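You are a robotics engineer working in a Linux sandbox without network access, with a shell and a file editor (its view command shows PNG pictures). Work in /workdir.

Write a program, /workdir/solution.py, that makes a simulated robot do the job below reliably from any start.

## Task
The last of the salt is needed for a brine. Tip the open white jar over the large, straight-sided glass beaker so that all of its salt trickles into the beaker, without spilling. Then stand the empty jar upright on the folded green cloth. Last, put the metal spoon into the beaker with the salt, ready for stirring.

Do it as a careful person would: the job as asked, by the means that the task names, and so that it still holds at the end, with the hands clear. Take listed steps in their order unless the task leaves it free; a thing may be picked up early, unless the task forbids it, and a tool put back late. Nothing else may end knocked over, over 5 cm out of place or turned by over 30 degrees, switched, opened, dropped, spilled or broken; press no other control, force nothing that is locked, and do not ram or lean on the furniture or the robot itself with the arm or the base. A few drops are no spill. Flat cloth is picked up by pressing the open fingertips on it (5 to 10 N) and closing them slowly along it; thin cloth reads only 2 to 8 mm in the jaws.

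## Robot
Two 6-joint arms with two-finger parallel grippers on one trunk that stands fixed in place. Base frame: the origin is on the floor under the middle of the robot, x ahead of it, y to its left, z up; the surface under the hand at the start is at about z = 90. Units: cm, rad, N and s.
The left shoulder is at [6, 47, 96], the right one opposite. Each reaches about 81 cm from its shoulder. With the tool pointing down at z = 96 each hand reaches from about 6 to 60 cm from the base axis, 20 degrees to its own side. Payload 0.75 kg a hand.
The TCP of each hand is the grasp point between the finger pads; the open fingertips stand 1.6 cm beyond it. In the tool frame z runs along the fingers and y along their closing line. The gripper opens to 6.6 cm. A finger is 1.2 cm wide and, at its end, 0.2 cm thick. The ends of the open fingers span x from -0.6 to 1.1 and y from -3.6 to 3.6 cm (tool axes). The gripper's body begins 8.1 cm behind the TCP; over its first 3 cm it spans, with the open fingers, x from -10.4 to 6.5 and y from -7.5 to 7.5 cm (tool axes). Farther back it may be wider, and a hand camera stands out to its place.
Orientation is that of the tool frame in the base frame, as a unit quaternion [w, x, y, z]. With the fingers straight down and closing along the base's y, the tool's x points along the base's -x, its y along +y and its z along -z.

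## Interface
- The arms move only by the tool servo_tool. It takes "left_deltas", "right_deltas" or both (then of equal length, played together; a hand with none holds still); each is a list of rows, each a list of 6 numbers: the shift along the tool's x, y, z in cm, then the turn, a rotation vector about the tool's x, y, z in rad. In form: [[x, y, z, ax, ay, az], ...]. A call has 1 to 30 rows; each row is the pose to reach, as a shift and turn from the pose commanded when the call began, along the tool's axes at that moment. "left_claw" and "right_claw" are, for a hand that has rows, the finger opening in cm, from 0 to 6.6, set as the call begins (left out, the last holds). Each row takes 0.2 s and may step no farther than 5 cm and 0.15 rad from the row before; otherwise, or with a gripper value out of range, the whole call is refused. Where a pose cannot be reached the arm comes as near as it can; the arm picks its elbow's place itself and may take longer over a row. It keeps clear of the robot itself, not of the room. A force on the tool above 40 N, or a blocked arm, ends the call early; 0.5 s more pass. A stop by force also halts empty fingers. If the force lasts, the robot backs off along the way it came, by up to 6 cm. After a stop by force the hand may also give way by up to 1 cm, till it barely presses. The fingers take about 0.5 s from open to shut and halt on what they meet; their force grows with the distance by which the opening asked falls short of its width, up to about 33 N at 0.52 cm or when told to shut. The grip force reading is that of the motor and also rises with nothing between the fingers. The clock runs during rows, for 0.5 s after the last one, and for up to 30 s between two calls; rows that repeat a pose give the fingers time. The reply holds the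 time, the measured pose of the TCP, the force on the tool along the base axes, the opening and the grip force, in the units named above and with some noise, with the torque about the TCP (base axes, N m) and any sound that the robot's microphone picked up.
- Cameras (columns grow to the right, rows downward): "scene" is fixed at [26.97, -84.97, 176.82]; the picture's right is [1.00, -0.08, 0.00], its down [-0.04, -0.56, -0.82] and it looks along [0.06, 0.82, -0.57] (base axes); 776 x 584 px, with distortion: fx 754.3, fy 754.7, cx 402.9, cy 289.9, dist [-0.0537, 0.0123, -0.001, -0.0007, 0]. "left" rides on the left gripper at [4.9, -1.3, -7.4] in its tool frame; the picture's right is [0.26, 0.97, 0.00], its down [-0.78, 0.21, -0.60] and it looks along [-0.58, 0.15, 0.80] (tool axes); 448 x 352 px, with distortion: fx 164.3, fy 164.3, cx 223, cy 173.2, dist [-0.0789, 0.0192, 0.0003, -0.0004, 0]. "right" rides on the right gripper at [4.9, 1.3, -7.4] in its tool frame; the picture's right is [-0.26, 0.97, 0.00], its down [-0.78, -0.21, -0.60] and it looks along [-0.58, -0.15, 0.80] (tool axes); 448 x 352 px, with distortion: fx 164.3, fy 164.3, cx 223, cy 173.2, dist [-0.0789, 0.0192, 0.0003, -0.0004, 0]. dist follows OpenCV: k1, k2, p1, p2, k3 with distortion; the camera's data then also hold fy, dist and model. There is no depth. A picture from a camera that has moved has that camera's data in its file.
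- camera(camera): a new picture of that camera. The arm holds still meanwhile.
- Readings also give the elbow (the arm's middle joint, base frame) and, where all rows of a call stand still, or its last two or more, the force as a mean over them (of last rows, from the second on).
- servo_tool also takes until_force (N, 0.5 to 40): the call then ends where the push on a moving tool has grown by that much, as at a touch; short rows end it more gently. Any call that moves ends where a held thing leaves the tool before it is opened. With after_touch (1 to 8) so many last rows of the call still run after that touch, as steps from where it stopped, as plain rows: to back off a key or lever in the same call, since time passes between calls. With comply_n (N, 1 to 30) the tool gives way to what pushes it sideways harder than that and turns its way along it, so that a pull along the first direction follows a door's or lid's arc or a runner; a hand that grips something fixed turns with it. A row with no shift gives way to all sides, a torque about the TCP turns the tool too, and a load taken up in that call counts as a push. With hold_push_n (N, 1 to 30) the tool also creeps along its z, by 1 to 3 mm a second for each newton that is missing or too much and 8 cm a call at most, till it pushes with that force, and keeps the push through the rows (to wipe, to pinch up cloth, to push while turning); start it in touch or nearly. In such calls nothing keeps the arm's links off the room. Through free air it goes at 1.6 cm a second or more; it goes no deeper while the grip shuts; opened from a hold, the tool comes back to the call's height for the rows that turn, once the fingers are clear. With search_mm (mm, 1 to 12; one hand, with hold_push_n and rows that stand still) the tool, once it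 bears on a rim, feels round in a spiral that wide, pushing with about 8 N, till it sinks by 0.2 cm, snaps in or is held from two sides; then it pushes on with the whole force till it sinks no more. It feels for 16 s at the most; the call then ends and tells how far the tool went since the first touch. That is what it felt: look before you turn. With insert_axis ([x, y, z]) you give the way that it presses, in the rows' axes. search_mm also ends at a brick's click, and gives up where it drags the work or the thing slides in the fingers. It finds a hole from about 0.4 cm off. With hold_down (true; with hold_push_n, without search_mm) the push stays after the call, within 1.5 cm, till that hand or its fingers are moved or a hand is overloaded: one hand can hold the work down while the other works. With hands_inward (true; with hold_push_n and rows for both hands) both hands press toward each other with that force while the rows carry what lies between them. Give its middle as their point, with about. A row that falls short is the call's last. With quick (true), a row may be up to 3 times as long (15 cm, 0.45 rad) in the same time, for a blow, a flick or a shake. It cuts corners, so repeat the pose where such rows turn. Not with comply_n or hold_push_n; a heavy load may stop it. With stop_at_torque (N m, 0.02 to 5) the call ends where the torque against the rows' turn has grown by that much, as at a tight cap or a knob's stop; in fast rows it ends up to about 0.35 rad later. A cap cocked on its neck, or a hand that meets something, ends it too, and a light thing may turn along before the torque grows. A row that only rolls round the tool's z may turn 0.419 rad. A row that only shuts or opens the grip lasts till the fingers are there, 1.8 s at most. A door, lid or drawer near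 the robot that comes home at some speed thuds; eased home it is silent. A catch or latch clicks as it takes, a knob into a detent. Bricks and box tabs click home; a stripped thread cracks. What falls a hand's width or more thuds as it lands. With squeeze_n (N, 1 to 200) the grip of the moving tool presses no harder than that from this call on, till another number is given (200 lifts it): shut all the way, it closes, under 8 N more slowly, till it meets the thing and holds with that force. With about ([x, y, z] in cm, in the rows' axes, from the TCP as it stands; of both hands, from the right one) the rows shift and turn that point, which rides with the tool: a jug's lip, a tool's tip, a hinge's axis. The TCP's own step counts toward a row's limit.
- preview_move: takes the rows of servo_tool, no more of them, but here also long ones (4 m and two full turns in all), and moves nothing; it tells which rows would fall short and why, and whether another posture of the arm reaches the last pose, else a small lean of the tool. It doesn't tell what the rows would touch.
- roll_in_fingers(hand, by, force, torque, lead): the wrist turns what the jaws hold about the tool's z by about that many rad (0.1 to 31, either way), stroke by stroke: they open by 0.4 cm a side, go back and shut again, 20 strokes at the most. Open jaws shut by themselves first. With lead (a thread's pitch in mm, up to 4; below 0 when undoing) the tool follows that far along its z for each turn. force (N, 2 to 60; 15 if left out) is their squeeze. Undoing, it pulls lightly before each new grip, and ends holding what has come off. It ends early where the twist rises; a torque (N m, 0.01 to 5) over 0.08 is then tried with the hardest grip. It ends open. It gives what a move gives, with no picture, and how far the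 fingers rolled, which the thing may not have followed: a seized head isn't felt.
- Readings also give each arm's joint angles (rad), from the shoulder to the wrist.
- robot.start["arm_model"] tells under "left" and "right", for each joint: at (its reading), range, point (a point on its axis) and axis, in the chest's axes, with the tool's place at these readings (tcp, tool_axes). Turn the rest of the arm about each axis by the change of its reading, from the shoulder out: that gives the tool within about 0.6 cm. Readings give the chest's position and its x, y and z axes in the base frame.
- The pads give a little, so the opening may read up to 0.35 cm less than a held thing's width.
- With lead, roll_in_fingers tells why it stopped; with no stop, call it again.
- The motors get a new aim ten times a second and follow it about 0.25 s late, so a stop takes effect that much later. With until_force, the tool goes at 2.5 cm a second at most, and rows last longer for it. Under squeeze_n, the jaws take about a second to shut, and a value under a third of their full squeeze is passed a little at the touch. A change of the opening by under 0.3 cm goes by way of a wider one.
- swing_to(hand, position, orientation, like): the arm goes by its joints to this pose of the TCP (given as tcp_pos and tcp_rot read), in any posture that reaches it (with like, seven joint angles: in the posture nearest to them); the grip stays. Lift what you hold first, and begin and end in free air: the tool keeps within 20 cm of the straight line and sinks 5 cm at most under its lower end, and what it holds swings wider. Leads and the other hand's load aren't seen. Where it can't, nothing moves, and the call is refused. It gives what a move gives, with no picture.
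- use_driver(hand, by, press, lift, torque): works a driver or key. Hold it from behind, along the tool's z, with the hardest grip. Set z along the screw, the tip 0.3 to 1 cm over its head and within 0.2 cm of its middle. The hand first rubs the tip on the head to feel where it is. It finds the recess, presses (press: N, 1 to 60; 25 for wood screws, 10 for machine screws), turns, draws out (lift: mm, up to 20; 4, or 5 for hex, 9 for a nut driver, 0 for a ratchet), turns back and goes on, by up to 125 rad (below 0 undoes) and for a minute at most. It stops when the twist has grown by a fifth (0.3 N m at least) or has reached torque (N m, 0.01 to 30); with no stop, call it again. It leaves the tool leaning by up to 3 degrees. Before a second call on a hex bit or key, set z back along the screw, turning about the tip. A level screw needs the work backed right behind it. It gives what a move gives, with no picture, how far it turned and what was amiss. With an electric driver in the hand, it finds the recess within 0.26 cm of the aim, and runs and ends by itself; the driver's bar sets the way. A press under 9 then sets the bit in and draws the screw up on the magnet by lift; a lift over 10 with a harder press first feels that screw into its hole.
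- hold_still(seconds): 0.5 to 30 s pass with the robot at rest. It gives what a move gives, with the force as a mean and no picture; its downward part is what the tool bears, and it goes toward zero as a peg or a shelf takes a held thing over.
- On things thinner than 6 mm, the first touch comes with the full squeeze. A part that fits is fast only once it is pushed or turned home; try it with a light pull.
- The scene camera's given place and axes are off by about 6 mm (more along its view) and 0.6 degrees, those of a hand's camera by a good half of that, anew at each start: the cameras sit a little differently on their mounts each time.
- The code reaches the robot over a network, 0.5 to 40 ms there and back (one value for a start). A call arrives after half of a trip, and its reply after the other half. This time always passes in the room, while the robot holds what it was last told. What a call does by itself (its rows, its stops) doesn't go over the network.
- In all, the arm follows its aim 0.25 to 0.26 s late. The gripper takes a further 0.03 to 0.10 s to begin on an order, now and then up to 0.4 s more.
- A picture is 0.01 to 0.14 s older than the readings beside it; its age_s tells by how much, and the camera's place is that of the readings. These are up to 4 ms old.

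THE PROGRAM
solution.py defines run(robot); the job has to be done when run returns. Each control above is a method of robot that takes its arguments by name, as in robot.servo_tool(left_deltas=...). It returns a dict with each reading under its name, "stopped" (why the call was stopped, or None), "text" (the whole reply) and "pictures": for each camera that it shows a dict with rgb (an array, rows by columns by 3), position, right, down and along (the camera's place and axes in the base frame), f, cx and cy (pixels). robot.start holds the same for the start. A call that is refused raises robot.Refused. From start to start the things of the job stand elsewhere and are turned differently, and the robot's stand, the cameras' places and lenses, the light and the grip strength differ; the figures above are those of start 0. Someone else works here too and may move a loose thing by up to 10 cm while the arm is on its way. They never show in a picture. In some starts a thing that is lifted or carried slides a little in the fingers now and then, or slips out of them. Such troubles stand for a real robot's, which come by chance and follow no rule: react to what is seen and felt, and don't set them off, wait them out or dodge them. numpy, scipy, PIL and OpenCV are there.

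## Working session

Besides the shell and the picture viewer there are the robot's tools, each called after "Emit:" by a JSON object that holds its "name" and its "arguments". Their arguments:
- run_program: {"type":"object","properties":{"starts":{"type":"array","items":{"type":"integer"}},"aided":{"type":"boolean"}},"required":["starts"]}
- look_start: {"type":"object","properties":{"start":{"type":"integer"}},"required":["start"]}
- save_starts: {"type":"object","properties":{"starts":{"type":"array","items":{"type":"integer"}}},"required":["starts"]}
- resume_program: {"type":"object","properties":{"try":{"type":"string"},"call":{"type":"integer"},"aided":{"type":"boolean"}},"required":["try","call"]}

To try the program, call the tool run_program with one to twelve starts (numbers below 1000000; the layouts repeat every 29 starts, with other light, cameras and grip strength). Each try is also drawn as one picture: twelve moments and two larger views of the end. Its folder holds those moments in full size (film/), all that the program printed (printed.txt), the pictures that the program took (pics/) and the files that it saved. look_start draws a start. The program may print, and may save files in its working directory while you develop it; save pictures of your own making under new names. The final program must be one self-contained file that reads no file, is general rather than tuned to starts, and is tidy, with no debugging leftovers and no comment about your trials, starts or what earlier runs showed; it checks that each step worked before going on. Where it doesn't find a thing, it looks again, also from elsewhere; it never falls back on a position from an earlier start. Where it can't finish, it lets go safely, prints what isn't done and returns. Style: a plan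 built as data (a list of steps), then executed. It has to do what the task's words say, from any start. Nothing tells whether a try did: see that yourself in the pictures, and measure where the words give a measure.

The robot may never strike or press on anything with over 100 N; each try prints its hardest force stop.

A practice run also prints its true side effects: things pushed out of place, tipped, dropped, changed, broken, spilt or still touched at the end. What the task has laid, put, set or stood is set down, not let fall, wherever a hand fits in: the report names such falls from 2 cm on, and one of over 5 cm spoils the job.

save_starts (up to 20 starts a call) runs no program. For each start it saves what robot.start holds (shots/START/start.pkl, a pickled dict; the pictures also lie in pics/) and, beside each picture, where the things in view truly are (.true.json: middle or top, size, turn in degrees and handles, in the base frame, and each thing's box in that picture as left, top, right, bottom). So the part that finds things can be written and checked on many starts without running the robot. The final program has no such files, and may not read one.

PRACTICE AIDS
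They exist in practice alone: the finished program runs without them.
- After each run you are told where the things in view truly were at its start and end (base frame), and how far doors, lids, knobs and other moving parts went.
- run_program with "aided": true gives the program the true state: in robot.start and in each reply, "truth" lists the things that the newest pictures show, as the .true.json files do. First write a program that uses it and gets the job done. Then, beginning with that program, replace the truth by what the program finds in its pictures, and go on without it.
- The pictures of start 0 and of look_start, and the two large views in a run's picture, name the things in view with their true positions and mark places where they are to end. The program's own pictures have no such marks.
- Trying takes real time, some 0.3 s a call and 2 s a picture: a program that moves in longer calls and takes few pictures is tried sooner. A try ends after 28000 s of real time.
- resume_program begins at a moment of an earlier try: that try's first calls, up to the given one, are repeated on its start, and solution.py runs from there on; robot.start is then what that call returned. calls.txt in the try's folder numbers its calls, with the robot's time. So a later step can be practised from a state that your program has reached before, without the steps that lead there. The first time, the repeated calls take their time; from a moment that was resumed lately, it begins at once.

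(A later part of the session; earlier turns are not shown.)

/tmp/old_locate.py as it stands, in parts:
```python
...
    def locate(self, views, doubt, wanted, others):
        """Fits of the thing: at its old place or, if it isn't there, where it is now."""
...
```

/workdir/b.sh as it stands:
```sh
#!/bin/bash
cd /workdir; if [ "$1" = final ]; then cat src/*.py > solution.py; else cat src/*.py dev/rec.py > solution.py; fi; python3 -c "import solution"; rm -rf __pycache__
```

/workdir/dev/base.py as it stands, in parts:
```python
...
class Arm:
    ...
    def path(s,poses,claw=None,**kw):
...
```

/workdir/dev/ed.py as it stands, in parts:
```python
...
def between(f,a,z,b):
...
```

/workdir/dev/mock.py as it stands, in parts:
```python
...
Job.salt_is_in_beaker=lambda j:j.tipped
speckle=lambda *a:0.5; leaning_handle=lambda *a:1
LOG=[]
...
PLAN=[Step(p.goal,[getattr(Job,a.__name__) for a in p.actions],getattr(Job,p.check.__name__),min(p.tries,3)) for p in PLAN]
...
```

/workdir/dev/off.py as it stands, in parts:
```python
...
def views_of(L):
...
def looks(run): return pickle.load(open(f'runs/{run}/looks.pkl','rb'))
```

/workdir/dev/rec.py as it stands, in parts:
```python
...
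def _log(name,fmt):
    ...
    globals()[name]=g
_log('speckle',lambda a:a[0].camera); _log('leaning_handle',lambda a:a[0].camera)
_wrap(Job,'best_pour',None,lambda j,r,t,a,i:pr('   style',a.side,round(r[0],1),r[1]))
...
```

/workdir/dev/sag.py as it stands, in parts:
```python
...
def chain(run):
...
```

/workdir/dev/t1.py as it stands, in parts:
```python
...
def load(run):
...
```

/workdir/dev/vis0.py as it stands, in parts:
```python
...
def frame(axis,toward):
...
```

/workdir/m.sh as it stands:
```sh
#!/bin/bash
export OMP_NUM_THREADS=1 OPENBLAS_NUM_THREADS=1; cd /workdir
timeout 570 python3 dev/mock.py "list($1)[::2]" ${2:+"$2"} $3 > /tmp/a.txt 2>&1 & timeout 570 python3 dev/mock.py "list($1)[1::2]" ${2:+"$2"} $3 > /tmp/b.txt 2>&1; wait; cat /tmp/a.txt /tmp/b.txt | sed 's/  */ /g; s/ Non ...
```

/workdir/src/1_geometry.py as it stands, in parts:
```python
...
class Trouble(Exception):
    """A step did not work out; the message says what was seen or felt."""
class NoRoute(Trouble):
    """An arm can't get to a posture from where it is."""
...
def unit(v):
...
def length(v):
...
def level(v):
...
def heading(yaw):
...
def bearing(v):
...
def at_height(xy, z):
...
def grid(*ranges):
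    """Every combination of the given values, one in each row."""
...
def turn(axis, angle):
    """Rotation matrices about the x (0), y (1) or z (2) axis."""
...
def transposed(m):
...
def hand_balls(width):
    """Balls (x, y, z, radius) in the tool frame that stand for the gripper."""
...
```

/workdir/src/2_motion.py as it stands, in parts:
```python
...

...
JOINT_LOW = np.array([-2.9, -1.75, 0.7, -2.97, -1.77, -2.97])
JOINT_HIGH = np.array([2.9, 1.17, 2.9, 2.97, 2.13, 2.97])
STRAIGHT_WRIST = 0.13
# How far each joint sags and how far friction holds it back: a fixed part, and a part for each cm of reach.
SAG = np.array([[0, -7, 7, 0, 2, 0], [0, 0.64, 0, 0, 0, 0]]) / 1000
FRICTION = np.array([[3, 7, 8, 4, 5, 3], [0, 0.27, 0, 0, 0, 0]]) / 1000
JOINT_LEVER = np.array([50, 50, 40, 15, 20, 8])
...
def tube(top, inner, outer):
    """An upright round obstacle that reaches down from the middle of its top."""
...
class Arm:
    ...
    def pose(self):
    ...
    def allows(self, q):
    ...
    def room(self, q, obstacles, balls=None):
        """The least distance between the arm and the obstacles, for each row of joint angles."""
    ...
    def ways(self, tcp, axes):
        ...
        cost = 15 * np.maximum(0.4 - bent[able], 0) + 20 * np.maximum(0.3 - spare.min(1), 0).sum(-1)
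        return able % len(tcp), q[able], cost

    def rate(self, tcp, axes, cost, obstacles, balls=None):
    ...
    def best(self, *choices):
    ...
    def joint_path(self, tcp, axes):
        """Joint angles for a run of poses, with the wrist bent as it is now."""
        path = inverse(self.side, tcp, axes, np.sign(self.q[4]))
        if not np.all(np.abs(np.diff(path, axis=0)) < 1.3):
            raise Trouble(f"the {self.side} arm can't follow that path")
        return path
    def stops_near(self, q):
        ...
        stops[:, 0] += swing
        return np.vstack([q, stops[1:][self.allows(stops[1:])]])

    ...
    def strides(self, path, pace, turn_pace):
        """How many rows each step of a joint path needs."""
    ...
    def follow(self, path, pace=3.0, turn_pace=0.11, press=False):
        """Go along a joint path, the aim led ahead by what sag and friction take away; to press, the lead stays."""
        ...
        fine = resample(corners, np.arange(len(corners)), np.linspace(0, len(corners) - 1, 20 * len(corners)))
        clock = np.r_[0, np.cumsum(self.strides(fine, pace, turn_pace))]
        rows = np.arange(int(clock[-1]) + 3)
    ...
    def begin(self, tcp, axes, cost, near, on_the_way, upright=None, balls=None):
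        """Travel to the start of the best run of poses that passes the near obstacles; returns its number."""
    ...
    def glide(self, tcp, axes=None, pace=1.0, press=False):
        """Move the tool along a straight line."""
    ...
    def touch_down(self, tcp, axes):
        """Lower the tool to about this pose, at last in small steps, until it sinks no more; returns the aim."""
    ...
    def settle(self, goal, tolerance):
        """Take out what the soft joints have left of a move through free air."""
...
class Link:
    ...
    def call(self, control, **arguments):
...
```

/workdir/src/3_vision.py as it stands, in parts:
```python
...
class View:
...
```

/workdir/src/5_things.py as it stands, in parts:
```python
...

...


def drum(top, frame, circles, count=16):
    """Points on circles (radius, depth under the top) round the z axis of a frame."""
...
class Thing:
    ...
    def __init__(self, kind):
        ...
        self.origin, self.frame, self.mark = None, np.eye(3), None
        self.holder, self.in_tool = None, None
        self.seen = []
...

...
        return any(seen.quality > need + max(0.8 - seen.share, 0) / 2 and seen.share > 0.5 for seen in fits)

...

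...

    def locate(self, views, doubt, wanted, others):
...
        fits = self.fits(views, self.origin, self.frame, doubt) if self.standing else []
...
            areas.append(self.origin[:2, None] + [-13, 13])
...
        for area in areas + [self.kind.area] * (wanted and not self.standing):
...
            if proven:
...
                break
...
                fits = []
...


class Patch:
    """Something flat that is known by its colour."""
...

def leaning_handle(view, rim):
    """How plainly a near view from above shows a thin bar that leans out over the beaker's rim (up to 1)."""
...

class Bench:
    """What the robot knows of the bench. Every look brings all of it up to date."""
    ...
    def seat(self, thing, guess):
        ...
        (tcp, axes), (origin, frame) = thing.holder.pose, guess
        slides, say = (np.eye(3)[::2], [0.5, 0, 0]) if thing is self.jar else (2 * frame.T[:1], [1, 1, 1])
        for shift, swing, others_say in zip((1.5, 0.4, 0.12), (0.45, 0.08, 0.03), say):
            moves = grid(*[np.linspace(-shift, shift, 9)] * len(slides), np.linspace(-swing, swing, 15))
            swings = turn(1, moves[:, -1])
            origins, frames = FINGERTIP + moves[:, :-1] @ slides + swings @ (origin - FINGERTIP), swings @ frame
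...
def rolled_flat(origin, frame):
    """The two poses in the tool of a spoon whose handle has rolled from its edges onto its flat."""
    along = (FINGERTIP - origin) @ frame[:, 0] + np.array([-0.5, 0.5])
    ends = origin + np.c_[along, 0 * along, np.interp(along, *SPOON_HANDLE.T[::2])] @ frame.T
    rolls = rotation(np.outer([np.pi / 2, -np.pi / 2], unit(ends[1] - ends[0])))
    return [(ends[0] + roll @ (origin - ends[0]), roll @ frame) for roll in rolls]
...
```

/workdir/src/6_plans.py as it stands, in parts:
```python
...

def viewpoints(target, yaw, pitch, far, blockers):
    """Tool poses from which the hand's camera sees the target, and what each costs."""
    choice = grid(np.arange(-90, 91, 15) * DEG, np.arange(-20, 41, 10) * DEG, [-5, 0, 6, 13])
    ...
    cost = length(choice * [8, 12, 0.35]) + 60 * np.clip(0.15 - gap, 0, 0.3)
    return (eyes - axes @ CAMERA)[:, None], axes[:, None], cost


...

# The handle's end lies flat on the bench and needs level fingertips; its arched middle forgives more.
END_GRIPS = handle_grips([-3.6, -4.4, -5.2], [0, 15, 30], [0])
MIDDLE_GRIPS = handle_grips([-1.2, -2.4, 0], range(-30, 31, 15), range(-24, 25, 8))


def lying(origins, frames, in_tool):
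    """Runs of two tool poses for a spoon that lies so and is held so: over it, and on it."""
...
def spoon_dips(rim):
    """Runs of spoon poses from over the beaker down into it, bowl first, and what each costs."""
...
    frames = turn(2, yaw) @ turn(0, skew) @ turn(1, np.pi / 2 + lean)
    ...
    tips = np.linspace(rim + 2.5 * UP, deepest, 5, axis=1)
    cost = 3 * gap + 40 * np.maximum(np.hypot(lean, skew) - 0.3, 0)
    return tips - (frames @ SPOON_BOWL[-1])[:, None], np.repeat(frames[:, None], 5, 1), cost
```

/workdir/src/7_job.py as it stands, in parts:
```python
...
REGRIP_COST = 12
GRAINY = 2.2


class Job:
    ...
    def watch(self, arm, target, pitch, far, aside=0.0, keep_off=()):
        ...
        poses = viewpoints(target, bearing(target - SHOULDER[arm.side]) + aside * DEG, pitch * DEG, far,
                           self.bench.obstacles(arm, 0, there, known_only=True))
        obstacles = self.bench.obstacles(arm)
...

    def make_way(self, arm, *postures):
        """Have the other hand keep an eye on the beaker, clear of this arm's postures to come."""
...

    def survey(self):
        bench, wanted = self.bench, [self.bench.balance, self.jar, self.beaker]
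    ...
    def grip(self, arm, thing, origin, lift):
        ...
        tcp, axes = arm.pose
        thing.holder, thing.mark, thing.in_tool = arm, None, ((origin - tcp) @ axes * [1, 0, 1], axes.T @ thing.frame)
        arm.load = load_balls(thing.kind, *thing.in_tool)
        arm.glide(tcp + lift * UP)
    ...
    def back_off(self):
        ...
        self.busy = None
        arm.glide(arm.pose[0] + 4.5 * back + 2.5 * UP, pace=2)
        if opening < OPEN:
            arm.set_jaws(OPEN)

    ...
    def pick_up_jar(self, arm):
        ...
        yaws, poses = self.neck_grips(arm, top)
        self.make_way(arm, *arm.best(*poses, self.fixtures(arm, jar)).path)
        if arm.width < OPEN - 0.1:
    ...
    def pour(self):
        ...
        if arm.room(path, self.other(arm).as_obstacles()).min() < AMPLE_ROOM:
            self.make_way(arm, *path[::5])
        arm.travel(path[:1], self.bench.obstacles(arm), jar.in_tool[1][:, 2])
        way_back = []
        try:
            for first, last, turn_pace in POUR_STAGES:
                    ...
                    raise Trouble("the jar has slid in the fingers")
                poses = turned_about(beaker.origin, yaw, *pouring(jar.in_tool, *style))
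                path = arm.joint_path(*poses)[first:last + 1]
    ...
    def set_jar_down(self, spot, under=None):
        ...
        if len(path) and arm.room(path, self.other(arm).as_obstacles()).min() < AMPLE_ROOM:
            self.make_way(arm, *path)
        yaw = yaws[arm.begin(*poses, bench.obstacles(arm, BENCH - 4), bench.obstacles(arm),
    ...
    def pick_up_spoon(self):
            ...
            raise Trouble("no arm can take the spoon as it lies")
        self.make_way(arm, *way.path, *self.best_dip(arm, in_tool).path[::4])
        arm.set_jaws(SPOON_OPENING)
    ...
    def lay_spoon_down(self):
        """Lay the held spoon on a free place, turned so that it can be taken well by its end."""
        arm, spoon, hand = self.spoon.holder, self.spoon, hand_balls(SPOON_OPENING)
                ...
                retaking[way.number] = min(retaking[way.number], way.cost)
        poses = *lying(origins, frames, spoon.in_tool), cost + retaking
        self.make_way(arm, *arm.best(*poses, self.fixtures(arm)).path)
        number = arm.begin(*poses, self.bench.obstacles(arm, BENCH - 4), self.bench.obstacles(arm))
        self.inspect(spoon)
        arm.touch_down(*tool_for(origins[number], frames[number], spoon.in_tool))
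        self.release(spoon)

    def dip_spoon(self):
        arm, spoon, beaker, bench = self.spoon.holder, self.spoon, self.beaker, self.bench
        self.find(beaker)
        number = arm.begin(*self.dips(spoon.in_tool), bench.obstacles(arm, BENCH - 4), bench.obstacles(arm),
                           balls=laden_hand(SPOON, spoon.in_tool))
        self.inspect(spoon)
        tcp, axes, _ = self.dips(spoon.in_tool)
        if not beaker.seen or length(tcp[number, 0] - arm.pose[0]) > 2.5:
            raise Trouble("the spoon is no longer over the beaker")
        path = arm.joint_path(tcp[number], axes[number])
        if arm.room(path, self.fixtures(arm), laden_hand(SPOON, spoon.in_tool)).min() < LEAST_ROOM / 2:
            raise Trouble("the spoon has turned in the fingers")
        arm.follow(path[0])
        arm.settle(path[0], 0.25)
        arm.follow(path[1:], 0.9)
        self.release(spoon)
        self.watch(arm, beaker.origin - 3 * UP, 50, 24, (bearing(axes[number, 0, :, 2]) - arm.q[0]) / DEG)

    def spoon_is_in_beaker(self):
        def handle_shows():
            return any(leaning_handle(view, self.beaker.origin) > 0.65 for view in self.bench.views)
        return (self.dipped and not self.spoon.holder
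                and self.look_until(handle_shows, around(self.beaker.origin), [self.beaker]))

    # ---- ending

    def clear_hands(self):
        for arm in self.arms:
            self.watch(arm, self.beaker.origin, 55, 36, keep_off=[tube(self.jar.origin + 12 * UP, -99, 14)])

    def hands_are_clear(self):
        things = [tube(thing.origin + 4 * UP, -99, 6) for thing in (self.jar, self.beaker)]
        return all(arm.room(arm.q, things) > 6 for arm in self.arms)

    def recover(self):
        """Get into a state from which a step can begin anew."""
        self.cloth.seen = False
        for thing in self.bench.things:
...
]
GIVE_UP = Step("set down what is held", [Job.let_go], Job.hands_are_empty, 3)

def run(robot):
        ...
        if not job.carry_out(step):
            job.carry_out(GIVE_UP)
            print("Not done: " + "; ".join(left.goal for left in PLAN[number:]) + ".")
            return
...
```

```bash
cd /workdir && python3 - <<'EOF'
import sys; sys.path.insert(0,'dev'); from ed import *
s=open('src/5_things.py').read(); i=s.index('    def locate(self, views, doubt'); open('/tmp/old_locate.py','w').write('class Old(Thing):\n'+s[i:s.index('class Patch')])
between('5','    def locate(self, views, doubt','class Patch','''    def rivals(self, views, area, doubt, others):
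        """Fits at the likeliest free places of an area."""
        found = [self.fits(views, *place, doubt) for place in self.likely_places(views, area, doubt, others)]
        return [fits for fits in found
                if fits and leeway(at_height(fused(fits, self.height), BENCH), others) > self.kind.radius - 1.2]

    def locate(self, views, doubt, wanted, others):
        """Fits of the thing: at its old place, unless something nearby looks more like it, or where it is now."""
        fits = self.fits(views, self.origin, self.frame, doubt) if self.standing else []
        plain = any(seen.quality > self.kind.good + 0.17 and seen.share > 0.7 for seen in fits)
        areas, need = [], self.kind.good
        if self.origin is not None and not plain and (wanted or any(seen.share > 0.5 for seen in fits)):
            areas.append(self.origin[:2, None] + [-13, 13])
            need = self.kind.faint
        for area in areas + [self.kind.area] * (wanted and not self.standing):
            better = [rival for rival in self.rivals(views, area, doubt, others) if weight(rival) > weight(fits) + 0.06]
            proven = list(filter(self.newly_proven_by, better))
            if proven:
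                fits, need = max(proven, key=weight), self.kind.good
                break
            if fits and any(length(fused(rival, self.height) - self.origin) > 1.5 for rival in better):
                fits = []
        return [seen for seen in fits if seen.quality > need - 0.03] if self.proven_by(fits, need) else []


''')
sub('5','''    def proven_by(self, fits):
        return any(seen.quality > self.kind.good + max''','''    def proven_by(self, fits, need=None):
        need = need or self.kind.good
        return any(seen.quality > need + max''')
between('5','# vagueness: error','def drum','''# vagueness: error of the outline; good: quality that proves a fit; faint: quality that bears out a known place;
# step: of the search; detail: pixels needed per cm.
Kind = namedtuple("Kind", "name shape height radius vagueness good faint step detail turns area")
BALANCE = Kind("balance", balance_outline, BENCH, 10, 0.4, 0.5, 0.5, 1.0, 1.5, 1, ((32, 68), (-58, -12)))
JAR = Kind("jar", jar_outline, BENCH + JAR_HEIGHT, JAR_RADIUS, 0.08, 0.6, 0.6, 0.6, 2.5, 1, WORK_AREA)
BEAKER = Kind("beaker", beaker_outline, BENCH + BEAKER_HEIGHT, BEAKER_RADIUS, 0.15, 0.45, 0.3, 0.6, 2.5, 1, WORK_AREA)
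SPOON = Kind("spoon", spoon_outline, BENCH, 0.5, 0.25, 0.5, 0.5, 0.75, 3.3, 48, WORK_AREA)


''')
EOF
cat > dev/t11.py <<'EOF'
exec(open('dev/off.py').read()); exec(open('/tmp/old_locate.py').read())
rng=np.random.default_rng(0); C=Counter(); part=int(sys.argv[1])
for f in sorted(glob.glob('runs/01[2-9]_*/looks.pkl'))[part::2]:
    run=f.split('/')[1]; Ls=[L for L in looks(run)[2:10] if len(L['views'])==3][1:3]
    for L in Ls:
        rim=L['things']['beaker'][0]
        if length(level(rim-L['truth']['large beaker']['centre']))>1.5: continue
        allv=views_of(L)
        for vn,vs in (('all',allv),('hands',allv[1:])):
            for k in range(4):
                o=rim+(k>0)*rng.uniform(3,10)*heading(rng.uniform(0,7))
                for cls in (Old,Thing):
                    th=cls(BEAKER); th.origin,th.mark=o,1; r=th.locate(vs,.8,True,[])
                    e=length(fused(r,th.height)-rim) if r else 0
                    C[cls.__name__,vn,'moved' if k else 'still','none' if not r else 'ok' if e<1.2 else 'WRONG']+=1
                    if e>1.2 and cls is Thing: print(run,L['k'],vn,o-rim,round(e,1),[(x.view.camera,round(x.quality,2),round(x.share,2),x.origin-o) for x in r])
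pickle.dump(C,open(f'/tmp/c{part}.pkl','wb'))
EOF
cat > t11.sh <<'EOF'
export OMP_NUM_THREADS=1; python3 dev/t11.py 0 & python3 dev/t11.py 1; wait
python3 -c "
import pickle;C=pickle.load(open('/tmp/c0.pkl','rb'))+pickle.load(open('/tmp/c1.pkl','rb'))
for k in sorted({k[:3] for k in C}): print(*k,{x[3]:v for x,v in C.items() if x[:3]==k})"
EOF
bash t11.sh 2>&1 | sed 's/np.float64//g; s/array//g'
```

```text
014_start41 34 hands [ 3.55 -2.57  0.  ] 1.3 [('left', (0.34), (1.0), ([-2.22,  0.52, -0.82]))]
Old all moved {'ok': 93, 'none': 14, 'WRONG': 1}
Old all still {'ok': 33, 'none': 3}
Old hands moved {'ok': 48, 'none': 59, 'WRONG': 1}
Old hands still {'ok': 30, 'none': 6}
Thing all moved {'ok': 93, 'none': 15}
Thing all still {'ok': 35, 'none': 1}
Thing hands moved {'ok': 48, 'none': 59, 'WRONG': 1}
Thing hands still {'ok': 32, 'none': 4}
```

```bash
cd /workdir && python3 - <<'EOF'
import sys; sys.path.insert(0,'dev'); from ed import *
# elbow
sub('2','''# The elbow stays bent: with the arm nearly straight, the joints' friction reads as a large force.
JOINT_LOW = np.array([-2.9, -1.75, 0.7,''','JOINT_LOW = np.array([-2.9, -1.75, 0.4,')
sub('2','STRAIGHT_WRIST = 0.13\n','''STRAIGHT_WRIST = 0.13
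# With a straighter elbow than this, the joints' friction reads as a force near the robot's limit.
STRAIGHT_ELBOW = 0.7
''')
sub('2','''        return able % len(tcp), q[able], cost
''','''        elbow = q[able, :, 2].min(1)
        return able % len(tcp), q[able], cost + 20 * np.clip(1 - elbow, 0, 0.3) + 14 * (elbow < STRAIGHT_ELBOW)
''')
sub('2','''        if not np.all(np.abs(np.diff(path, axis=0)) < 1.3):
            raise Trouble(''','''        if not (np.all(np.abs(np.diff(path, axis=0)) < 1.3) and path[-1, 2] > JOINT_LOW[2] - 0.1):
            raise NoRoute(''')
sub('2','''        return np.vstack([q, stops[1:][self.allows(stops[1:])]])''','''        return np.vstack([q, stops[1:][self.allows(stops[1:]) & (stops[1:, 2] > min(q[2], STRAIGHT_ELBOW) - 0.05)]])''')
sub('2','''        clock = np.r_[0, np.cumsum(self.strides(fine, pace, turn_pace))]''','''        clock = np.r_[0, np.cumsum(self.strides(fine, pace, turn_pace) * np.where(fine[1:, 2] < STRAIGHT_ELBOW, 2, 1))]''')
# held spoon
sub('5','''        slides, say = (np.eye(3)[::2], [0.5, 0, 0]) if thing is self.jar else (2 * frame.T[:1], [1, 1, 1])
        for shift, swing, others_say in zip((1.5, 0.4, 0.12), (0.45, 0.08, 0.03), say):
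            moves = grid(*[np.linspace(-shift, shift, 9)] * len(slides), np.linspace(-swing, swing, 15))
''','''        slides = np.eye(3)[::2] if thing is self.jar else 2 * frame.T[:1]
        for shift, swing, count, others_say in SEATING[thing.name]:
            moves = grid(*[np.linspace(-shift, shift, 9)] * len(slides), np.linspace(-swing, swing, count))
''')
sub('5','''48, WORK_AREA)
''','''48, WORK_AREA)
# Rounds of the search for how a held thing sits: slide, swing, number of swings, say of the other cameras.
SEATING = {"jar": [(1.5, 0.45, 15, 0.5), (0.4, 0.08, 15, 0), (0.12, 0.03, 15, 0)],
           "spoon": [(1.5, 1.5, 51, 1), (0.4, 0.08, 15, 1)]}
''')
sub('5','self.holder, self.in_tool = None, None','self.holder = self.in_tool = self.as_taken = None')
between('5','def leaning_handle(','class Bench','''def leaning_handle(views, rim):
    """How plainly the views together show a spoon's handle that rises from the salt and leans on the rim (up to 1)."""
    side, across_floor, foot, flip = grid(np.arange(0, 360, 4) * DEG, np.arange(-60, 61, 10) * DEG,
                                          [1.6, 2.4, 3.1], [0, np.pi]).T
    tips = rim + (0.6 - BEAKER_HEIGHT) * UP - foot[:, None] * heading(side + across_floor)
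    down = unit(tips - rim - (BEAKER_RADIUS - 0.2) * heading(side))
    frames = turn(2, bearing(down)) @ turn(1, -np.arcsin(down[:, 2])) @ turn(0, flip) @ turn(1, 0.06)
    bars = tips[:, None] + (handle_line(np.linspace(-6.7, 2, 14)) - SPOON_BOWL[-1]) @ transposed(frames)
    support, share = 0, 0.7
    for view in views:
        pixels = view.project(bars)
        per_cm = view.focal / length(view.position - rim) * across(pixels[:, -1:] - pixels[:, :1])
        off_salt = length(np.cross(unit(bars - view.position), at_height(rim, BENCH + 1.6) - view.position))
        shown = view.sees(bars) & (off_salt > BEAKER_RADIUS)
        left, middle, right = (np.array([sample(view.grey, pixels + (off + error) * per_cm) for error in (-0.2, 0, 0.2)])
                               for off in (-0.65, 0, 0.65))
        ridge = np.abs(middle - (left + right) / 2) - np.abs(left - right) / 2
        support, share = support + (np.clip(ridge / 0.1, 0, 1) * shown).mean(-1).max(0), share + shown.mean(-1)
    return np.max(support / share)


def handle_line(along):
    return np.c_[along, 0 * along, np.interp(along, *SPOON_HANDLE.T[::2])]


''')
sub('5','''    along = (FINGERTIP - origin) @ frame[:, 0] + np.array([-0.5, 0.5])
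    ends = origin + np.c_[along, 0 * along, np.interp(along, *SPOON_HANDLE.T[::2])] @ frame.T
''','''    ends = origin + handle_line((FINGERTIP - origin) @ frame[:, 0] + np.array([-0.5, 0.5])) @ frame.T
''')
# plans
between('6',"# The handle's end lies flat",'def lying','''# The handle's arch stands clear of the bench, so the whole pads get round it.
DIP_GRIPS = handle_grips([-2.4, -1.6, -3.0], [0, 15, 30], [0])
OTHER_GRIPS = handle_grips([-1.2, -2.4, 0, 1.2], range(-30, 31, 15), range(-24, 25, 8))


''')
sub('6',"    yaw, lean, skew, gap = grid(np.arange(0, 360, 15) * DEG, *[np.arange(-24, 25, 12) * DEG] * 2, [0.3, 1.2]).T","    leans = np.arange(-24, 25, 12) * DEG\n    yaw, lean, skew, gap = grid(np.arange(0, 360, 15) * DEG, leans, leans, [1, 1.8, 2.6]).T")
sub('6','cost = 3 * gap + 40','cost = 1.5 * gap ** 2 + 40')
sub('6','''def viewpoints(target, yaw, pitch, far, blockers):
    """Tool poses from which the hand's camera sees the target, and what each costs."""''','''def viewpoints(target, yaw, pitch, far, blockers, onlooker):
    """Tool poses from which the hand's camera sees the target, and what each costs; the onlooker should see it too."""''')
sub('6','''    return (eyes - axes @ CAMERA)[:, None], axes[:, None], cost
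''','''    tcp = eyes - axes @ CAMERA
    aside = np.min([rod(target, onlooker, 0)(tcp - back * axes[..., 2]) for back in (0, 10, 20)], 0)
    return tcp[:, None], axes[:, None], cost + 0.5 * np.clip(13 - aside, 0, 6)
''')
# job
sub('7','END_GRIPS','DIP_GRIPS'); sub('7','MIDDLE_GRIPS','OTHER_GRIPS')
sub('7','there, known_only=True))','there, known_only=True), self.link.robot.start["pictures"]["scene"]["position"])')
between('7','    def make_way(','    def survey','''    def make_way(self, arm, postures, aside=0):
        """Have the other hand keep an eye on the beaker, clear of this arm's postures to come."""
        keep_off = [tube(self.beaker.origin + 25 * UP, -99, 15), *itertools.chain(*map(arm.as_obstacles, postures))]
        any(self.watch(self.other(arm), self.beaker.origin - 4 * UP, 42, far, aside, keep_off) for far in (30, 50))

    def check_over_beaker(self, thing, planned, postures):
        """Inspect a held thing, and see, if need be from elsewhere, that the beaker stands where it is expected."""
        self.inspect(thing)
        for aside in (50, -50):
            if not self.beaker.seen:
                self.make_way(thing.holder, postures, aside)
                self.inspect(thing)
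        if not self.beaker.seen or length(self.beaker.origin - planned) > 1.5:
            raise Trouble(f"the beaker isn't seen under the {thing.name}")

''')
sub('7','self.make_way(arm, *arm.best(*poses, self.fixtures(arm, jar)).path)','self.make_way(arm, arm.best(*poses, self.fixtures(arm, jar)).path)')
sub('7','self.make_way(arm, *path[::5])','self.make_way(arm, path[::5])')
sub('7','self.make_way(arm, *path)','self.make_way(arm, path)')
sub('7','self.make_way(arm, *way.path, *self.best_dip(arm, in_tool).path[::4])','self.make_way(arm, [*way.path, *self.best_dip(arm, in_tool).path[::4]])')
sub('7','self.make_way(arm, *arm.best(*poses, self.fixtures(arm)).path)','self.make_way(arm, arm.best(*poses, self.fixtures(arm), hand).path)')
between('7','        way_back = []\n','                poses = turned_about(beaker','''        self.check_over_beaker(jar, planned, path[::5])
        if not held_firmly(jar):
            raise Trouble("the jar has slid in the fingers")
        way_back = []
        try:
            for first, last, turn_pace in POUR_STAGES:
                if first:
                    self.inspect(jar)
                if length(beaker.origin - planned) > 1.5:
                    raise Trouble("the beaker is no longer under the jar")
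''')
sub('7','''        thing.holder, thing.mark, thing.in_tool = arm, None, ((origin - tcp) @ axes * [1, 0, 1], axes.T @ thing.frame)
''','''        thing.holder, thing.mark = arm, None
        thing.in_tool = thing.as_taken = (origin - tcp) @ axes * [1, 0, 1], axes.T @ thing.frame
''')
sub('7','''        arm.glide(arm.pose[0] + 4.5 * back + 2.5 * UP, pace=2)
        if opening < OPEN:
''','''        with contextlib.suppress(NoRoute):
            arm.glide(arm.pose[0] + 4.5 * back + 2.5 * UP, pace=2)
        if opening < OPEN and arm.room(arm.q, self.fixtures(arm), hand_balls(OPEN)) > 2 * LEAST_ROOM:
''')
sub('7','poses = *lying(origins, frames, spoon.in_tool), cost + retaking','poses = *lying(origins, frames, spoon.as_taken), cost + retaking')
sub('7','''number = arm.begin(*poses, self.bench.obstacles(arm, BENCH - 4), self.bench.obstacles(arm))
        self.inspect(spoon)
        arm.touch_down(*tool_for(origins[number], frames[number], spoon.in_tool))''','''number = arm.begin(*poses, self.bench.obstacles(arm, BENCH - 4), self.bench.obstacles(arm), balls=hand)
        self.inspect(spoon)
        arm.touch_down(*tool_for(origins[number], frames[number], spoon.as_taken))''')
sub('7','taken well by its end','taken well')
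between('7','    def dip_spoon(','    # ---- ending','''    def dip_spoon(self):
        arm, spoon, beaker, bench = self.spoon.holder, self.spoon, self.beaker, self.bench
        self.find(beaker)
        number = arm.begin(*self.dips(spoon.in_tool), bench.obstacles(arm, BENCH - 4), bench.obstacles(arm),
                           balls=laden_hand(SPOON, spoon.in_tool))
        self.check_over_beaker(spoon, beaker.origin, [arm.q])
        tcp, axes, _ = self.dips(spoon.in_tool)
        path = arm.joint_path(tcp[number], axes[number])
        if (length(tcp[number, 0] - arm.pose[0]) > 2.5 or np.abs(path[0] - arm.q).max() > 0.4
                or arm.room(path, bench.obstacles(arm, BENCH - 4), laden_hand(SPOON, spoon.in_tool)).min() < LEAST_ROOM / 2):
            raise Trouble("the spoon has shifted in the fingers")
        arm.follow(path[0])
        arm.settle(path[0], 0.25)
        arm.follow(path[1:], 0.9)
        self.inspect(spoon)
        bowl = spoon.origin + spoon.frame @ SPOON_BOWL[-1] - beaker.origin
        if length(level(bowl)) > RIM_RADIUS + 0.5 or bowl[2] > -BEAKER_HEIGHT / 2:
            arm.follow(path[::-1], 0.9)
            raise Trouble("the spoon's bowl has not gone into the beaker")
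        self.release(spoon)
        self.watch(arm, beaker.origin - 3 * UP, 50, 24, (bearing(axes[number, 0, :, 2]) - arm.q[0]) / DEG)

    def spoon_is_in_beaker(self):
        """Steel can mirror itself out of sight, so a faint handle counts if the spoon is nowhere on the bench."""
        def handle_shows():
            plainness.append(leaning_handle(self.bench.views, self.beaker.origin))
            return plainness[-1] > PLAIN_HANDLE

        plainness = []
        if not self.dipped or self.spoon.holder:
            return False
        if self.look_until(handle_shows, around(self.beaker.origin), [self.beaker]):
            return True
        self.look_until(lambda: handle_shows() or self.spoon.seen, SEARCH_LOOKS, [self.spoon])
        return max(plainness) > (PLAIN_HANDLE if self.spoon.seen else FAINT_HANDLE)

''')
sub('7','GRAINY = 2.2\n','GRAINY = 2.2\nPLAIN_HANDLE, FAINT_HANDLE = 0.48, 0.3\n')
sub('7','''GIVE_UP = Step("set down what is held", [Job.let_go], Job.hands_are_empty, 3)''','''GIVE_UP = [Step("set down what is held", [Job.let_go], Job.hands_are_empty, 3), PLAN[-1]]''')
sub('7','''            job.carry_out(GIVE_UP)
            print("Not done: " + "; ".join(left.goal for left in PLAN[number:]) + ".")''','''            undone = PLAN[number:-1] + [last for last in GIVE_UP if not job.carry_out(last)]
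            print("Not done: " + "; ".join(left.goal for left in undone or [step]) + ".")''')
sub('7','''        things = [tube(thing.origin + 4 * UP, -99, 6) for thing in (self.jar, self.beaker)]
        return all(arm.room(arm.q, things) > 6 for arm in self.arms)''','''        things = [tube(thing.origin + 4 * UP, -99, 6) for thing in (self.jar, self.beaker) if thing.origin is not None]
        return len(things) < 2 or all(arm.room(arm.q, things) > 6 for arm in self.arms)''')
sub('dev/rec.py',"_log('leaning_handle',lambda a:a[0].camera)","_log('leaning_handle',lambda a:'h')")
EOF
sed -i 's/^speckle=lambda/View_=0; speckle=lambda/' dev/mock.py; ALL=1 ./m.sh 'range(29)' '[None]' | sed 's/\[\] Done: th//' | sort -n
```

```text
0 t150 cpu13 lJ P1:30/0.0 lS -3.0/30/0 dip9 
1 t188 cpu26 lJ P1:30/0.0 rS -1.2/15/-0 dipinf lS -3.0/30/-0 dip11 
2 t188 cpu29 lJ P7:20/0.0 rS -1.2/15/0 dipinf rS -3.0/30/-0 dip9 
3 t205 cpu18 rJ P1:30/0.0 lJ rS -1.2/-15/0 dipinf rS -3.0/15/-0 dip14 
4 t149 cpu20 lJ P1:30/0.0 rS -3.0/30/-0 dip9 
5 t172 cpu10 rJ P1:30/0.0 lJ rS -3.0/30/0 dip11 
6 t192 cpu37 lJ P8:20/0.0 rS -1.2/-0/0 dipinf rS -3.0/30/-0 dip9 
7 t189 cpu38 lJ P10:20/0.0 rS -1.2/-0/-8 dipinf rS -3.0/30/0 dip10 
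8 t188 cpu38 lJ P1:30/0.0 rS -1.2/-15/15 dipinf rS -3.0/30/-0 dip9 
9 t149 cpu14 lJ P1:30/0.0 lS -3.0/30/-0 dip11 
10 t135 cpu10 lJ P1:30/0.0 lS -3.0/30/-0 dip14 
11 t219 cpu30 rJ P1:30/0.0 lJ rS -1.2/15/-23 dipinf rS -3.0/30/-0 dip9 
12 t224 cpu21 rJ P2:30/0.0 lJ rS -1.2/30/-14 dipinf rS -3.0/30/-0 dip14 
13 t198 cpu56 lJ P1:30/0.0 rS -1.2/0/-8 dipinf rS -3.0/15/-0 dip11 
14 t179 cpu25 lJ P9:20/0.0 rS -1.2/-0/-8 dipinf rS -3.0/15/0 dip15 
15 t148 cpu11 lJ P1:30/0.0 lS -3.0/30/0 dip11 
16 t222 cpu23 rJ P1:30/0.0 lJ rS -1.2/0/-16 dipinf rS -3.0/30/0 dip12 
17 t145 cpu12 lJ P1:30/0.0 rS -3.0/15/-0 dip18 
18 t148 cpu16 lJ P1:30/0.0 rS -3.0/30/-0 dip15 
19 t146 cpu20 lJ P1:30/0.0 rS -3.0/15/0 dip11 
20 t178 cpu18 rJ P1:30/0.0 lJ rS -3.0/30/0 dip11 
21 t180 cpu38 lJ P1:30/0.0 rS -1.2/-15/-15 dipinf lS -3.0/30/-0 dip9 
22 t141 cpu20 lJ P2:30/0.0 rS -3.0/15/-0 dip11 
23 t192 cpu47 lJ P9:20/0.0 rS -1.2/15/-8 dipinf rS -3.0/30/-0 dip9 
24 t141 cpu15 lJ P1:30/0.0 rS -3.0/15/0 dip15 
25 t145 cpu19 lJ P8:20/0.0 rS -3.0/30/-0 dip9 
26 t140 cpu20 lJ P1:30/0.0 lS -3.0/30/-0 dip9 
27 t154 cpu21 lJ P1:30/0.0 rS -3.0/30/0 dip10 
28 t144 cpu21 lJ P1:30/0.0 rS -3.0/30/0 dip10 
```

```bash
cd /workdir && cat > dev/stress.py <<'EOF'


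def _run(robot):
    global DIP_GRIPS
    job=Job(robot); job.carry_out(PLAN[0]); sp=job.spoon; F=open('stress.txt','w')
    def state():
        tcp,ax=sp.holder.pose; o,f=sp.as_taken
        return f"w{sp.holder.width} {((np.array(_T['sample spoon']['centre'])-tcp-ax@(o+.7*f[:,2]))@ax@f).round(1)}"
    for along in [-3.0,-2.2,-1.4]*3:
        DIP_GRIPS=handle_grips([along],[15,30],[0]); o=f'{along}: '
        try:
            if not sp.holder: job.pick_up_spoon()
            it=sp.as_taken; arm=sp.holder
            o+=f'{arm.side[0]} {((FINGERTIP-it[0])@it[1])[0]:.1f}/{np.arcsin(it[1][2,0])/DEG:.0f}/{np.arcsin(it[1][2,1])/DEG:.0f}/{np.sign(it[1][0,0]):.0f} '+state()
            tcp,axes,cost=job.dips(sp.in_tool)
            arm.begin(tcp[:,:1]+3*UP,axes[:,:1],cost,job.bench.obstacles(arm),job.bench.obstacles(arm)); o+=' | '+state()
            job.link.call('hold_still',seconds=15); job.inspect(sp); o+=' | '+state()
            job.lay_spoon_down()
        except Trouble as t:
            o+=f' !{str(t)[-70:]}'; job.recover()
        print(o,file=F,flush=True)
EOF
cat src/*.py dev/rec.py dev/stress.py > solution.py
```

```text
(no output)
```

Emit:
{"name": "run_program", "arguments": {"starts": [43,31,38], "aided": true}}

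```text
start 43: the program ran to its end; ended at 548 s after 296 calls; force stops 0; side effects: none; picture: runs/016_start43/film.png
truly, at the start (base frame, cm): salt jar middle [32.7, 17.7, 94.1], turned -146.0 degrees; large beaker middle [59.1, -3.6, 95.6], turned -157.0 degrees; folded cleaning cloth middle [43.9, 41.6, 91.0], turned 158.0 degrees; sample spoon middle [32.8, -1.7, 90.7], turned -165.0 degrees; analytical balance door middle [38.2, -35.2, 111.8], turned to 0.0 degrees (shut 0.0, open 100.0); analytical balance tare key middle [29.0, -40.0, 95.6], slid to -0.0 (shut 0.0, open 0.2); plastic beaker middle [39.0, -73.0, 95.6], turned 100.0 degrees; analytical balance middle [43.8, -35.0, 109.2], turned 0.0 degrees; analytical balance weighing pan middle [47.0, -35.0, 97.0], slid to -0.0 (shut 0.0, open 0.1); standards drawer middle [41.5, 38.3, 74.7], slid to 0.0 (shut 0.0, open 38.0)
truly, at the end (base frame, cm): salt jar middle [32.7, 17.7, 94.1], turned -146.0 degrees; large beaker middle [59.1, -3.6, 95.6], turned -157.0 degrees; folded cleaning cloth middle [43.9, 41.6, 91.0], turned 158.0 degrees; sample spoon middle [37.5, -0.7, 90.7], turned 9.0 degrees; lid middle [57.3, 15.0, 90.7], turned 0.0 degrees; archive drawer middle [41.5, -21.5, 74.7], slid to 0.0 (shut 0.0, open 38.0); analytical balance door middle [38.2, -35.2, 111.8], turned to 0.0 degrees (shut 0.0, open 100.0); analytical balance weighing pan middle [47.0, -35.0, 97.0], slid to -0.0 (shut 0.0, open 0.1); analytical balance middle [43.8, -35.0, 109.2], turned 0.0 degrees; standards drawer middle [41.5, 38.3, 74.7], slid to 0.0 (shut 0.0, open 38.0)
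truly, parts that move: analytical balance door turns from 0 (shut) to 100 (open) degrees: 0 at the start, 0 to 0 on the way, 0 at the end; analytical balance tare key slides from 0 (shut) to 2 (open) mm: -0 at the start, -0 to -0 on the way, -0 at the end; analytical balance weighing pan slides from 0 (shut) to 1 (open) mm: -0 at the start, -0 to -0 on the way, -0 at the end; standards drawer slides from 0 (shut) to 380 (open) mm: 0 at the start, 0 to 0 on the way, 0 at the end; archive drawer slides from 0 (shut) to 380 (open) mm: 0 at the start, 0 to 0 on the way, 0 at the end

start 31: the program ran to its end; ended at 650 s after 350 calls; force stops 0; side effects: none; picture: runs/016_start31/film.png
truly, at the start (base frame, cm): salt jar middle [44.4, 19.4, 94.1], turned 123.0 degrees; large beaker middle [55.7, -4.9, 95.6], turned 100.0 degrees; folded cleaning cloth middle [48.4, 38.3, 91.0], turned -160.0 degrees; sample spoon middle [36.8, -11.9, 90.7], turned 132.0 degrees; analytical balance door middle [43.2, -35.2, 111.8], turned to 0.0 degrees (shut 0.0, open 100.0); analytical balance tare key middle [34.0, -40.0, 95.6], slid to -0.0 (shut 0.0, open 0.2); analytical balance middle [48.8, -35.0, 109.2], turned 0.0 degrees; analytical balance weighing pan middle [52.0, -35.0, 97.0], slid to -0.0 (shut 0.0, open 0.1); plastic beaker middle [44.0, -73.0, 95.6], turned 100.0 degrees
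truly, at the end (base frame, cm): salt jar middle [44.4, 19.4, 94.1], turned 123.0 degrees; large beaker middle [55.7, -4.9, 95.6], turned 100.0 degrees; folded cleaning cloth middle [48.4, 38.3, 91.0], turned -160.0 degrees; sample spoon middle [47.4, -14.2, 90.7], turned -31.0 degrees; analytical balance door middle [43.2, -35.2, 111.8], turned to 0.0 degrees (shut 0.0, open 100.0); lid middle [58.0, 5.0, 90.7], turned 0.0 degrees; analytical balance weighing pan middle [52.0, -35.0, 97.0], slid to -0.0 (shut 0.0, open 0.1); analytical balance middle [48.8, -35.0, 109.2], turned 0.0 degrees; analytical balance tare key middle [34.0, -40.0, 95.6], slid to -0.0 (shut 0.0, open 0.2); archive drawer middle [46.5, -21.5, 74.7], slid to 0.0 (shut 0.0, open 38.0)
truly, parts that move: analytical balance door turns from 0 (shut) to 100 (open) degrees: 0 at the start, 0 to 0 on the way, 0 at the end; analytical balance tare key slides from 0 (shut) to 2 (open) mm: -0 at the start, -0 to -0 on the way, -0 at the end; analytical balance weighing pan slides from 0 (shut) to 1 (open) mm: -0 at the start, -0 to -0 on the way, -0 at the end; standards drawer slides from 0 (shut) to 380 (open) mm: 0 at the start, 0 to 0 on the way, 0 at the end; archive drawer slides from 0 (shut) to 380 (open) mm: 0 at the start, 0 to 0 on the way, 0 at the end

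start 38: the program ran to its end; ended at 728 s after 378 calls; force stops 0; side effects: none; picture: runs/016_start38/film.png
truly, at the start (base frame, cm): salt jar middle [30.6, 38.6, 94.1], turned -91.0 degrees; large beaker middle [50.6, 5.7, 95.6], turned 99.0 degrees; folded cleaning cloth middle [49.1, 41.6, 91.0], turned -14.0 degrees; sample spoon middle [31.9, 8.7, 90.7], turned -59.0 degrees; analytical balance door middle [38.2, -25.2, 111.8], turned to 0.0 degrees (shut 0.0, open 100.0); analytical balance tare key middle [29.0, -30.0, 95.6], slid to -0.0 (shut 0.0, open 0.2); plastic beaker middle [39.0, -63.0, 95.6], turned 100.0 degrees; analytical balance middle [43.8, -25.0, 109.2], turned 0.0 degrees; analytical balance weighing pan middle [47.0, -25.0, 97.0], slid to -0.0 (shut 0.0, open 0.1); lid middle [47.9, 25.0, 90.7], turned 0.0 degrees; standards drawer middle [41.5, 48.3, 74.7], slid to 0.0 (shut 0.0, open 38.0)
truly, at the end (base frame, cm): salt jar middle [30.6, 38.6, 94.1], turned -91.0 degrees; large beaker middle [50.6, 5.7, 95.6], turned 99.0 degrees; folded cleaning cloth middle [49.1, 41.6, 91.0], turned -14.0 degrees; sample spoon middle [46.6, 14.7, 90.8], turned -1.0 degrees; lid middle [47.9, 25.0, 90.7], turned 0.0 degrees; analytical balance door middle [38.2, -25.2, 111.8], turned to 0.0 degrees (shut 0.0, open 100.0); analytical balance middle [43.8, -25.0, 109.2], turned 0.0 degrees; analytical balance weighing pan middle [47.0, -25.0, 97.0], slid to -0.0 (shut 0.0, open 0.1); analytical balance tare key middle [29.0, -30.0, 95.6], slid to -0.0 (shut 0.0, open 0.2); archive drawer middle [41.5, -11.5, 74.7], slid to 0.0 (shut 0.0, open 38.0); standards drawer middle [41.5, 48.3, 74.7], slid to 0.0 (shut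 0.0, open 38.0)
truly, parts that move: analytical balance door turns from 0 (shut) to 100 (open) degrees: 0 at the start, 0 to 0 on the way, 0 at the end; analytical balance tare key slides from 0 (shut) to 2 (open) mm: -0 at the start, -0 to -0 on the way, -0 at the end; analytical balance weighing pan slides from 0 (shut) to 1 (open) mm: -0 at the start, -0 to -0 on the way, -0 at the end; standards drawer slides from 0 (shut) to 380 (open) mm: 0 at the start, 0 to 0 on the way, 0 at the end; archive drawer slides from 0 (shut) to 380 (open) mm: 0 at the start, 0 to 0 on the way, 0 at the end
```

```bash
cd /workdir; cat runs/016_*/stress.txt | sed 's/  */ /g'
```

```text
-3.0: !e held thing left the tool; the commanded pose is now the measured one
-2.2: r -2.3/15/-0/-1 w0.63 [-0.4 -0.8 -0. ] | w0.18 [-0. -0.2 -1.1] | w0.18 [-0. -0.2 -1.1]
-1.4: r -1.6/30/0/1 w0.64 [ 0.5 0.8 -0. ] | w0.64 [ 0. 0.4 -0.8] | w0.64 [-0. 0.3 -0.8]
-3.0: r -3.1/30/0/1 w0.67 [0.5 0.6 0.1] | w0.67 [ 0.1 -0.1 -0.7] | w0.67 [ 0.1 -0.1 -0.7]
-2.2: r -2.2/30/0/1 w0.66 [0.6 0.6 0. ] | w0.66 [ 0.1 0.4 -0.7] | w0.66 [ 0.1 0.3 -0.8]
-1.4: r -1.4/30/0/1 w0.62 [0.5 0.6 0. ] | w0.62 [ 0.1 0.2 -0.8] | w0.62 [-0. 0.3 -0.7]
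-3.0: r -3.0/30/0/1 w0.71 [ 0.4 0.7 -0. ] | w0.71 [ 0.1 -0.3 -0.7] | w0.71 [ 0.2 -0.2 -0.7]
-2.2: r -2.3/30/0/1 w0.7 [0.4 0.6 0.1] | w0.7 [ 0. -0.3 -0.5] | w0.7 [ 0.1 -0.3 -0.6]
-1.4: !e held thing left the tool; the commanded pose is now the measured one
-3.0: l -2.8/30/0/-1 w0.68 [ 0. 0.2 -0. ] !e held thing left the tool; the commanded pose is now the measured one
-2.2: l -2.1/30/0/1 w0.61 [ 0.1 0. -0. ] | w0.61 [-0.2 0.3 -0.3] | w0.61 [-0.2 0.3 -0.2]
-1.4: l -1.3/31/-0/1 w0.58 [ 0.5 -0.1 -0. ] | w0.58 [ 0.3 0.3 -0.3] | w0.58 [ 0.4 0.3 -0.3]
-3.0: l -2.8/31/-0/1 w0.67 [ 0.3 -0.1 -0.1] | w0.67 [ 0.3 0.3 -0.2] | w0.67 [ 0.2 0.2 -0.1]
-2.2: l -2.0/30/-0/1 w0.63 [ 0.1 -0.1 0.1] | w0.63 [ 0.3 0.3 -0.1] | w0.63 [0.3 0.4 0. ]
-1.4: l -1.3/30/-0/1 w0.6 [ 0.3 -0.1 -0. ] | w0.6 [ 0.4 0.3 -0.1] | w0.6 [ 0.4 0.3 -0. ]
-3.0: l -2.9/30/-0/1 w0.66 [ 0.1 -0. 0. ] | w0.69 [ 0.1 0.4 -0.1] | w0.69 [ 0.1 0.5 -0.1]
-2.2: l -2.1/30/-0/1 w0.65 [ 0.1 -0.2 0.1] | w0.65 [0.5 0.4 0. ] | w0.65 [0.3 0.4 0.1]
-1.4: l -1.3/31/-0/1 w0.57 [ 0.1 -0.2 0.1] | w0.59 [0.2 0.5 0.1] | w0.59 [0.2 0.5 0.1]
-3.0: !the spoon or the beaker is no longer where it was
-2.2: r -1.3/-0/-8/1 w0.55 [ 0.1 -0. 0. ] | w0.55 [ 0.1 0.1 -0. ] | w0.55 [ 0.2 0.1 -0.1]
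-1.4: r -1.4/30/0/1 w0.59 [-0.5 0. -0.6] | w0.59 [ 0.1 -0.4 -0.4] | w0.59 [-0.1 -0.4 -0.4]
-3.0: r -2.8/31/0/1 w0.65 [-0.2 0.3 0. ] | w0.65 [ 0. -0.2 -0. ] | w0.65 [-0.1 -0.3 -0. ]
-2.2: r -2.1/30/0/1 w0.63 [-0.2 0.2 -0.1] !e held thing left the tool; the commanded pose is now the measured one
-1.4: r -1.2/30/0/1 w0.6 [0.1 0.2 0. ] | w0.6 [ 0.1 -0.2 -0. ] | w0.6 [ 0.2 -0.2 0. ]
-3.0: r -2.8/31/-0/1 w0.67 [-0.3 0.1 0.1] !e held thing left the tool; the commanded pose is now the measured one
-2.2: !e held thing left the tool; the commanded pose is now the measured one
-1.4: r -1.3/30/0/1 w0.6 [-0. 0.1 -0.1] | w0.18 [ 0.2 -0.7 0. ] | w0.18 [ 0.2 -0.5 -0. ]
```

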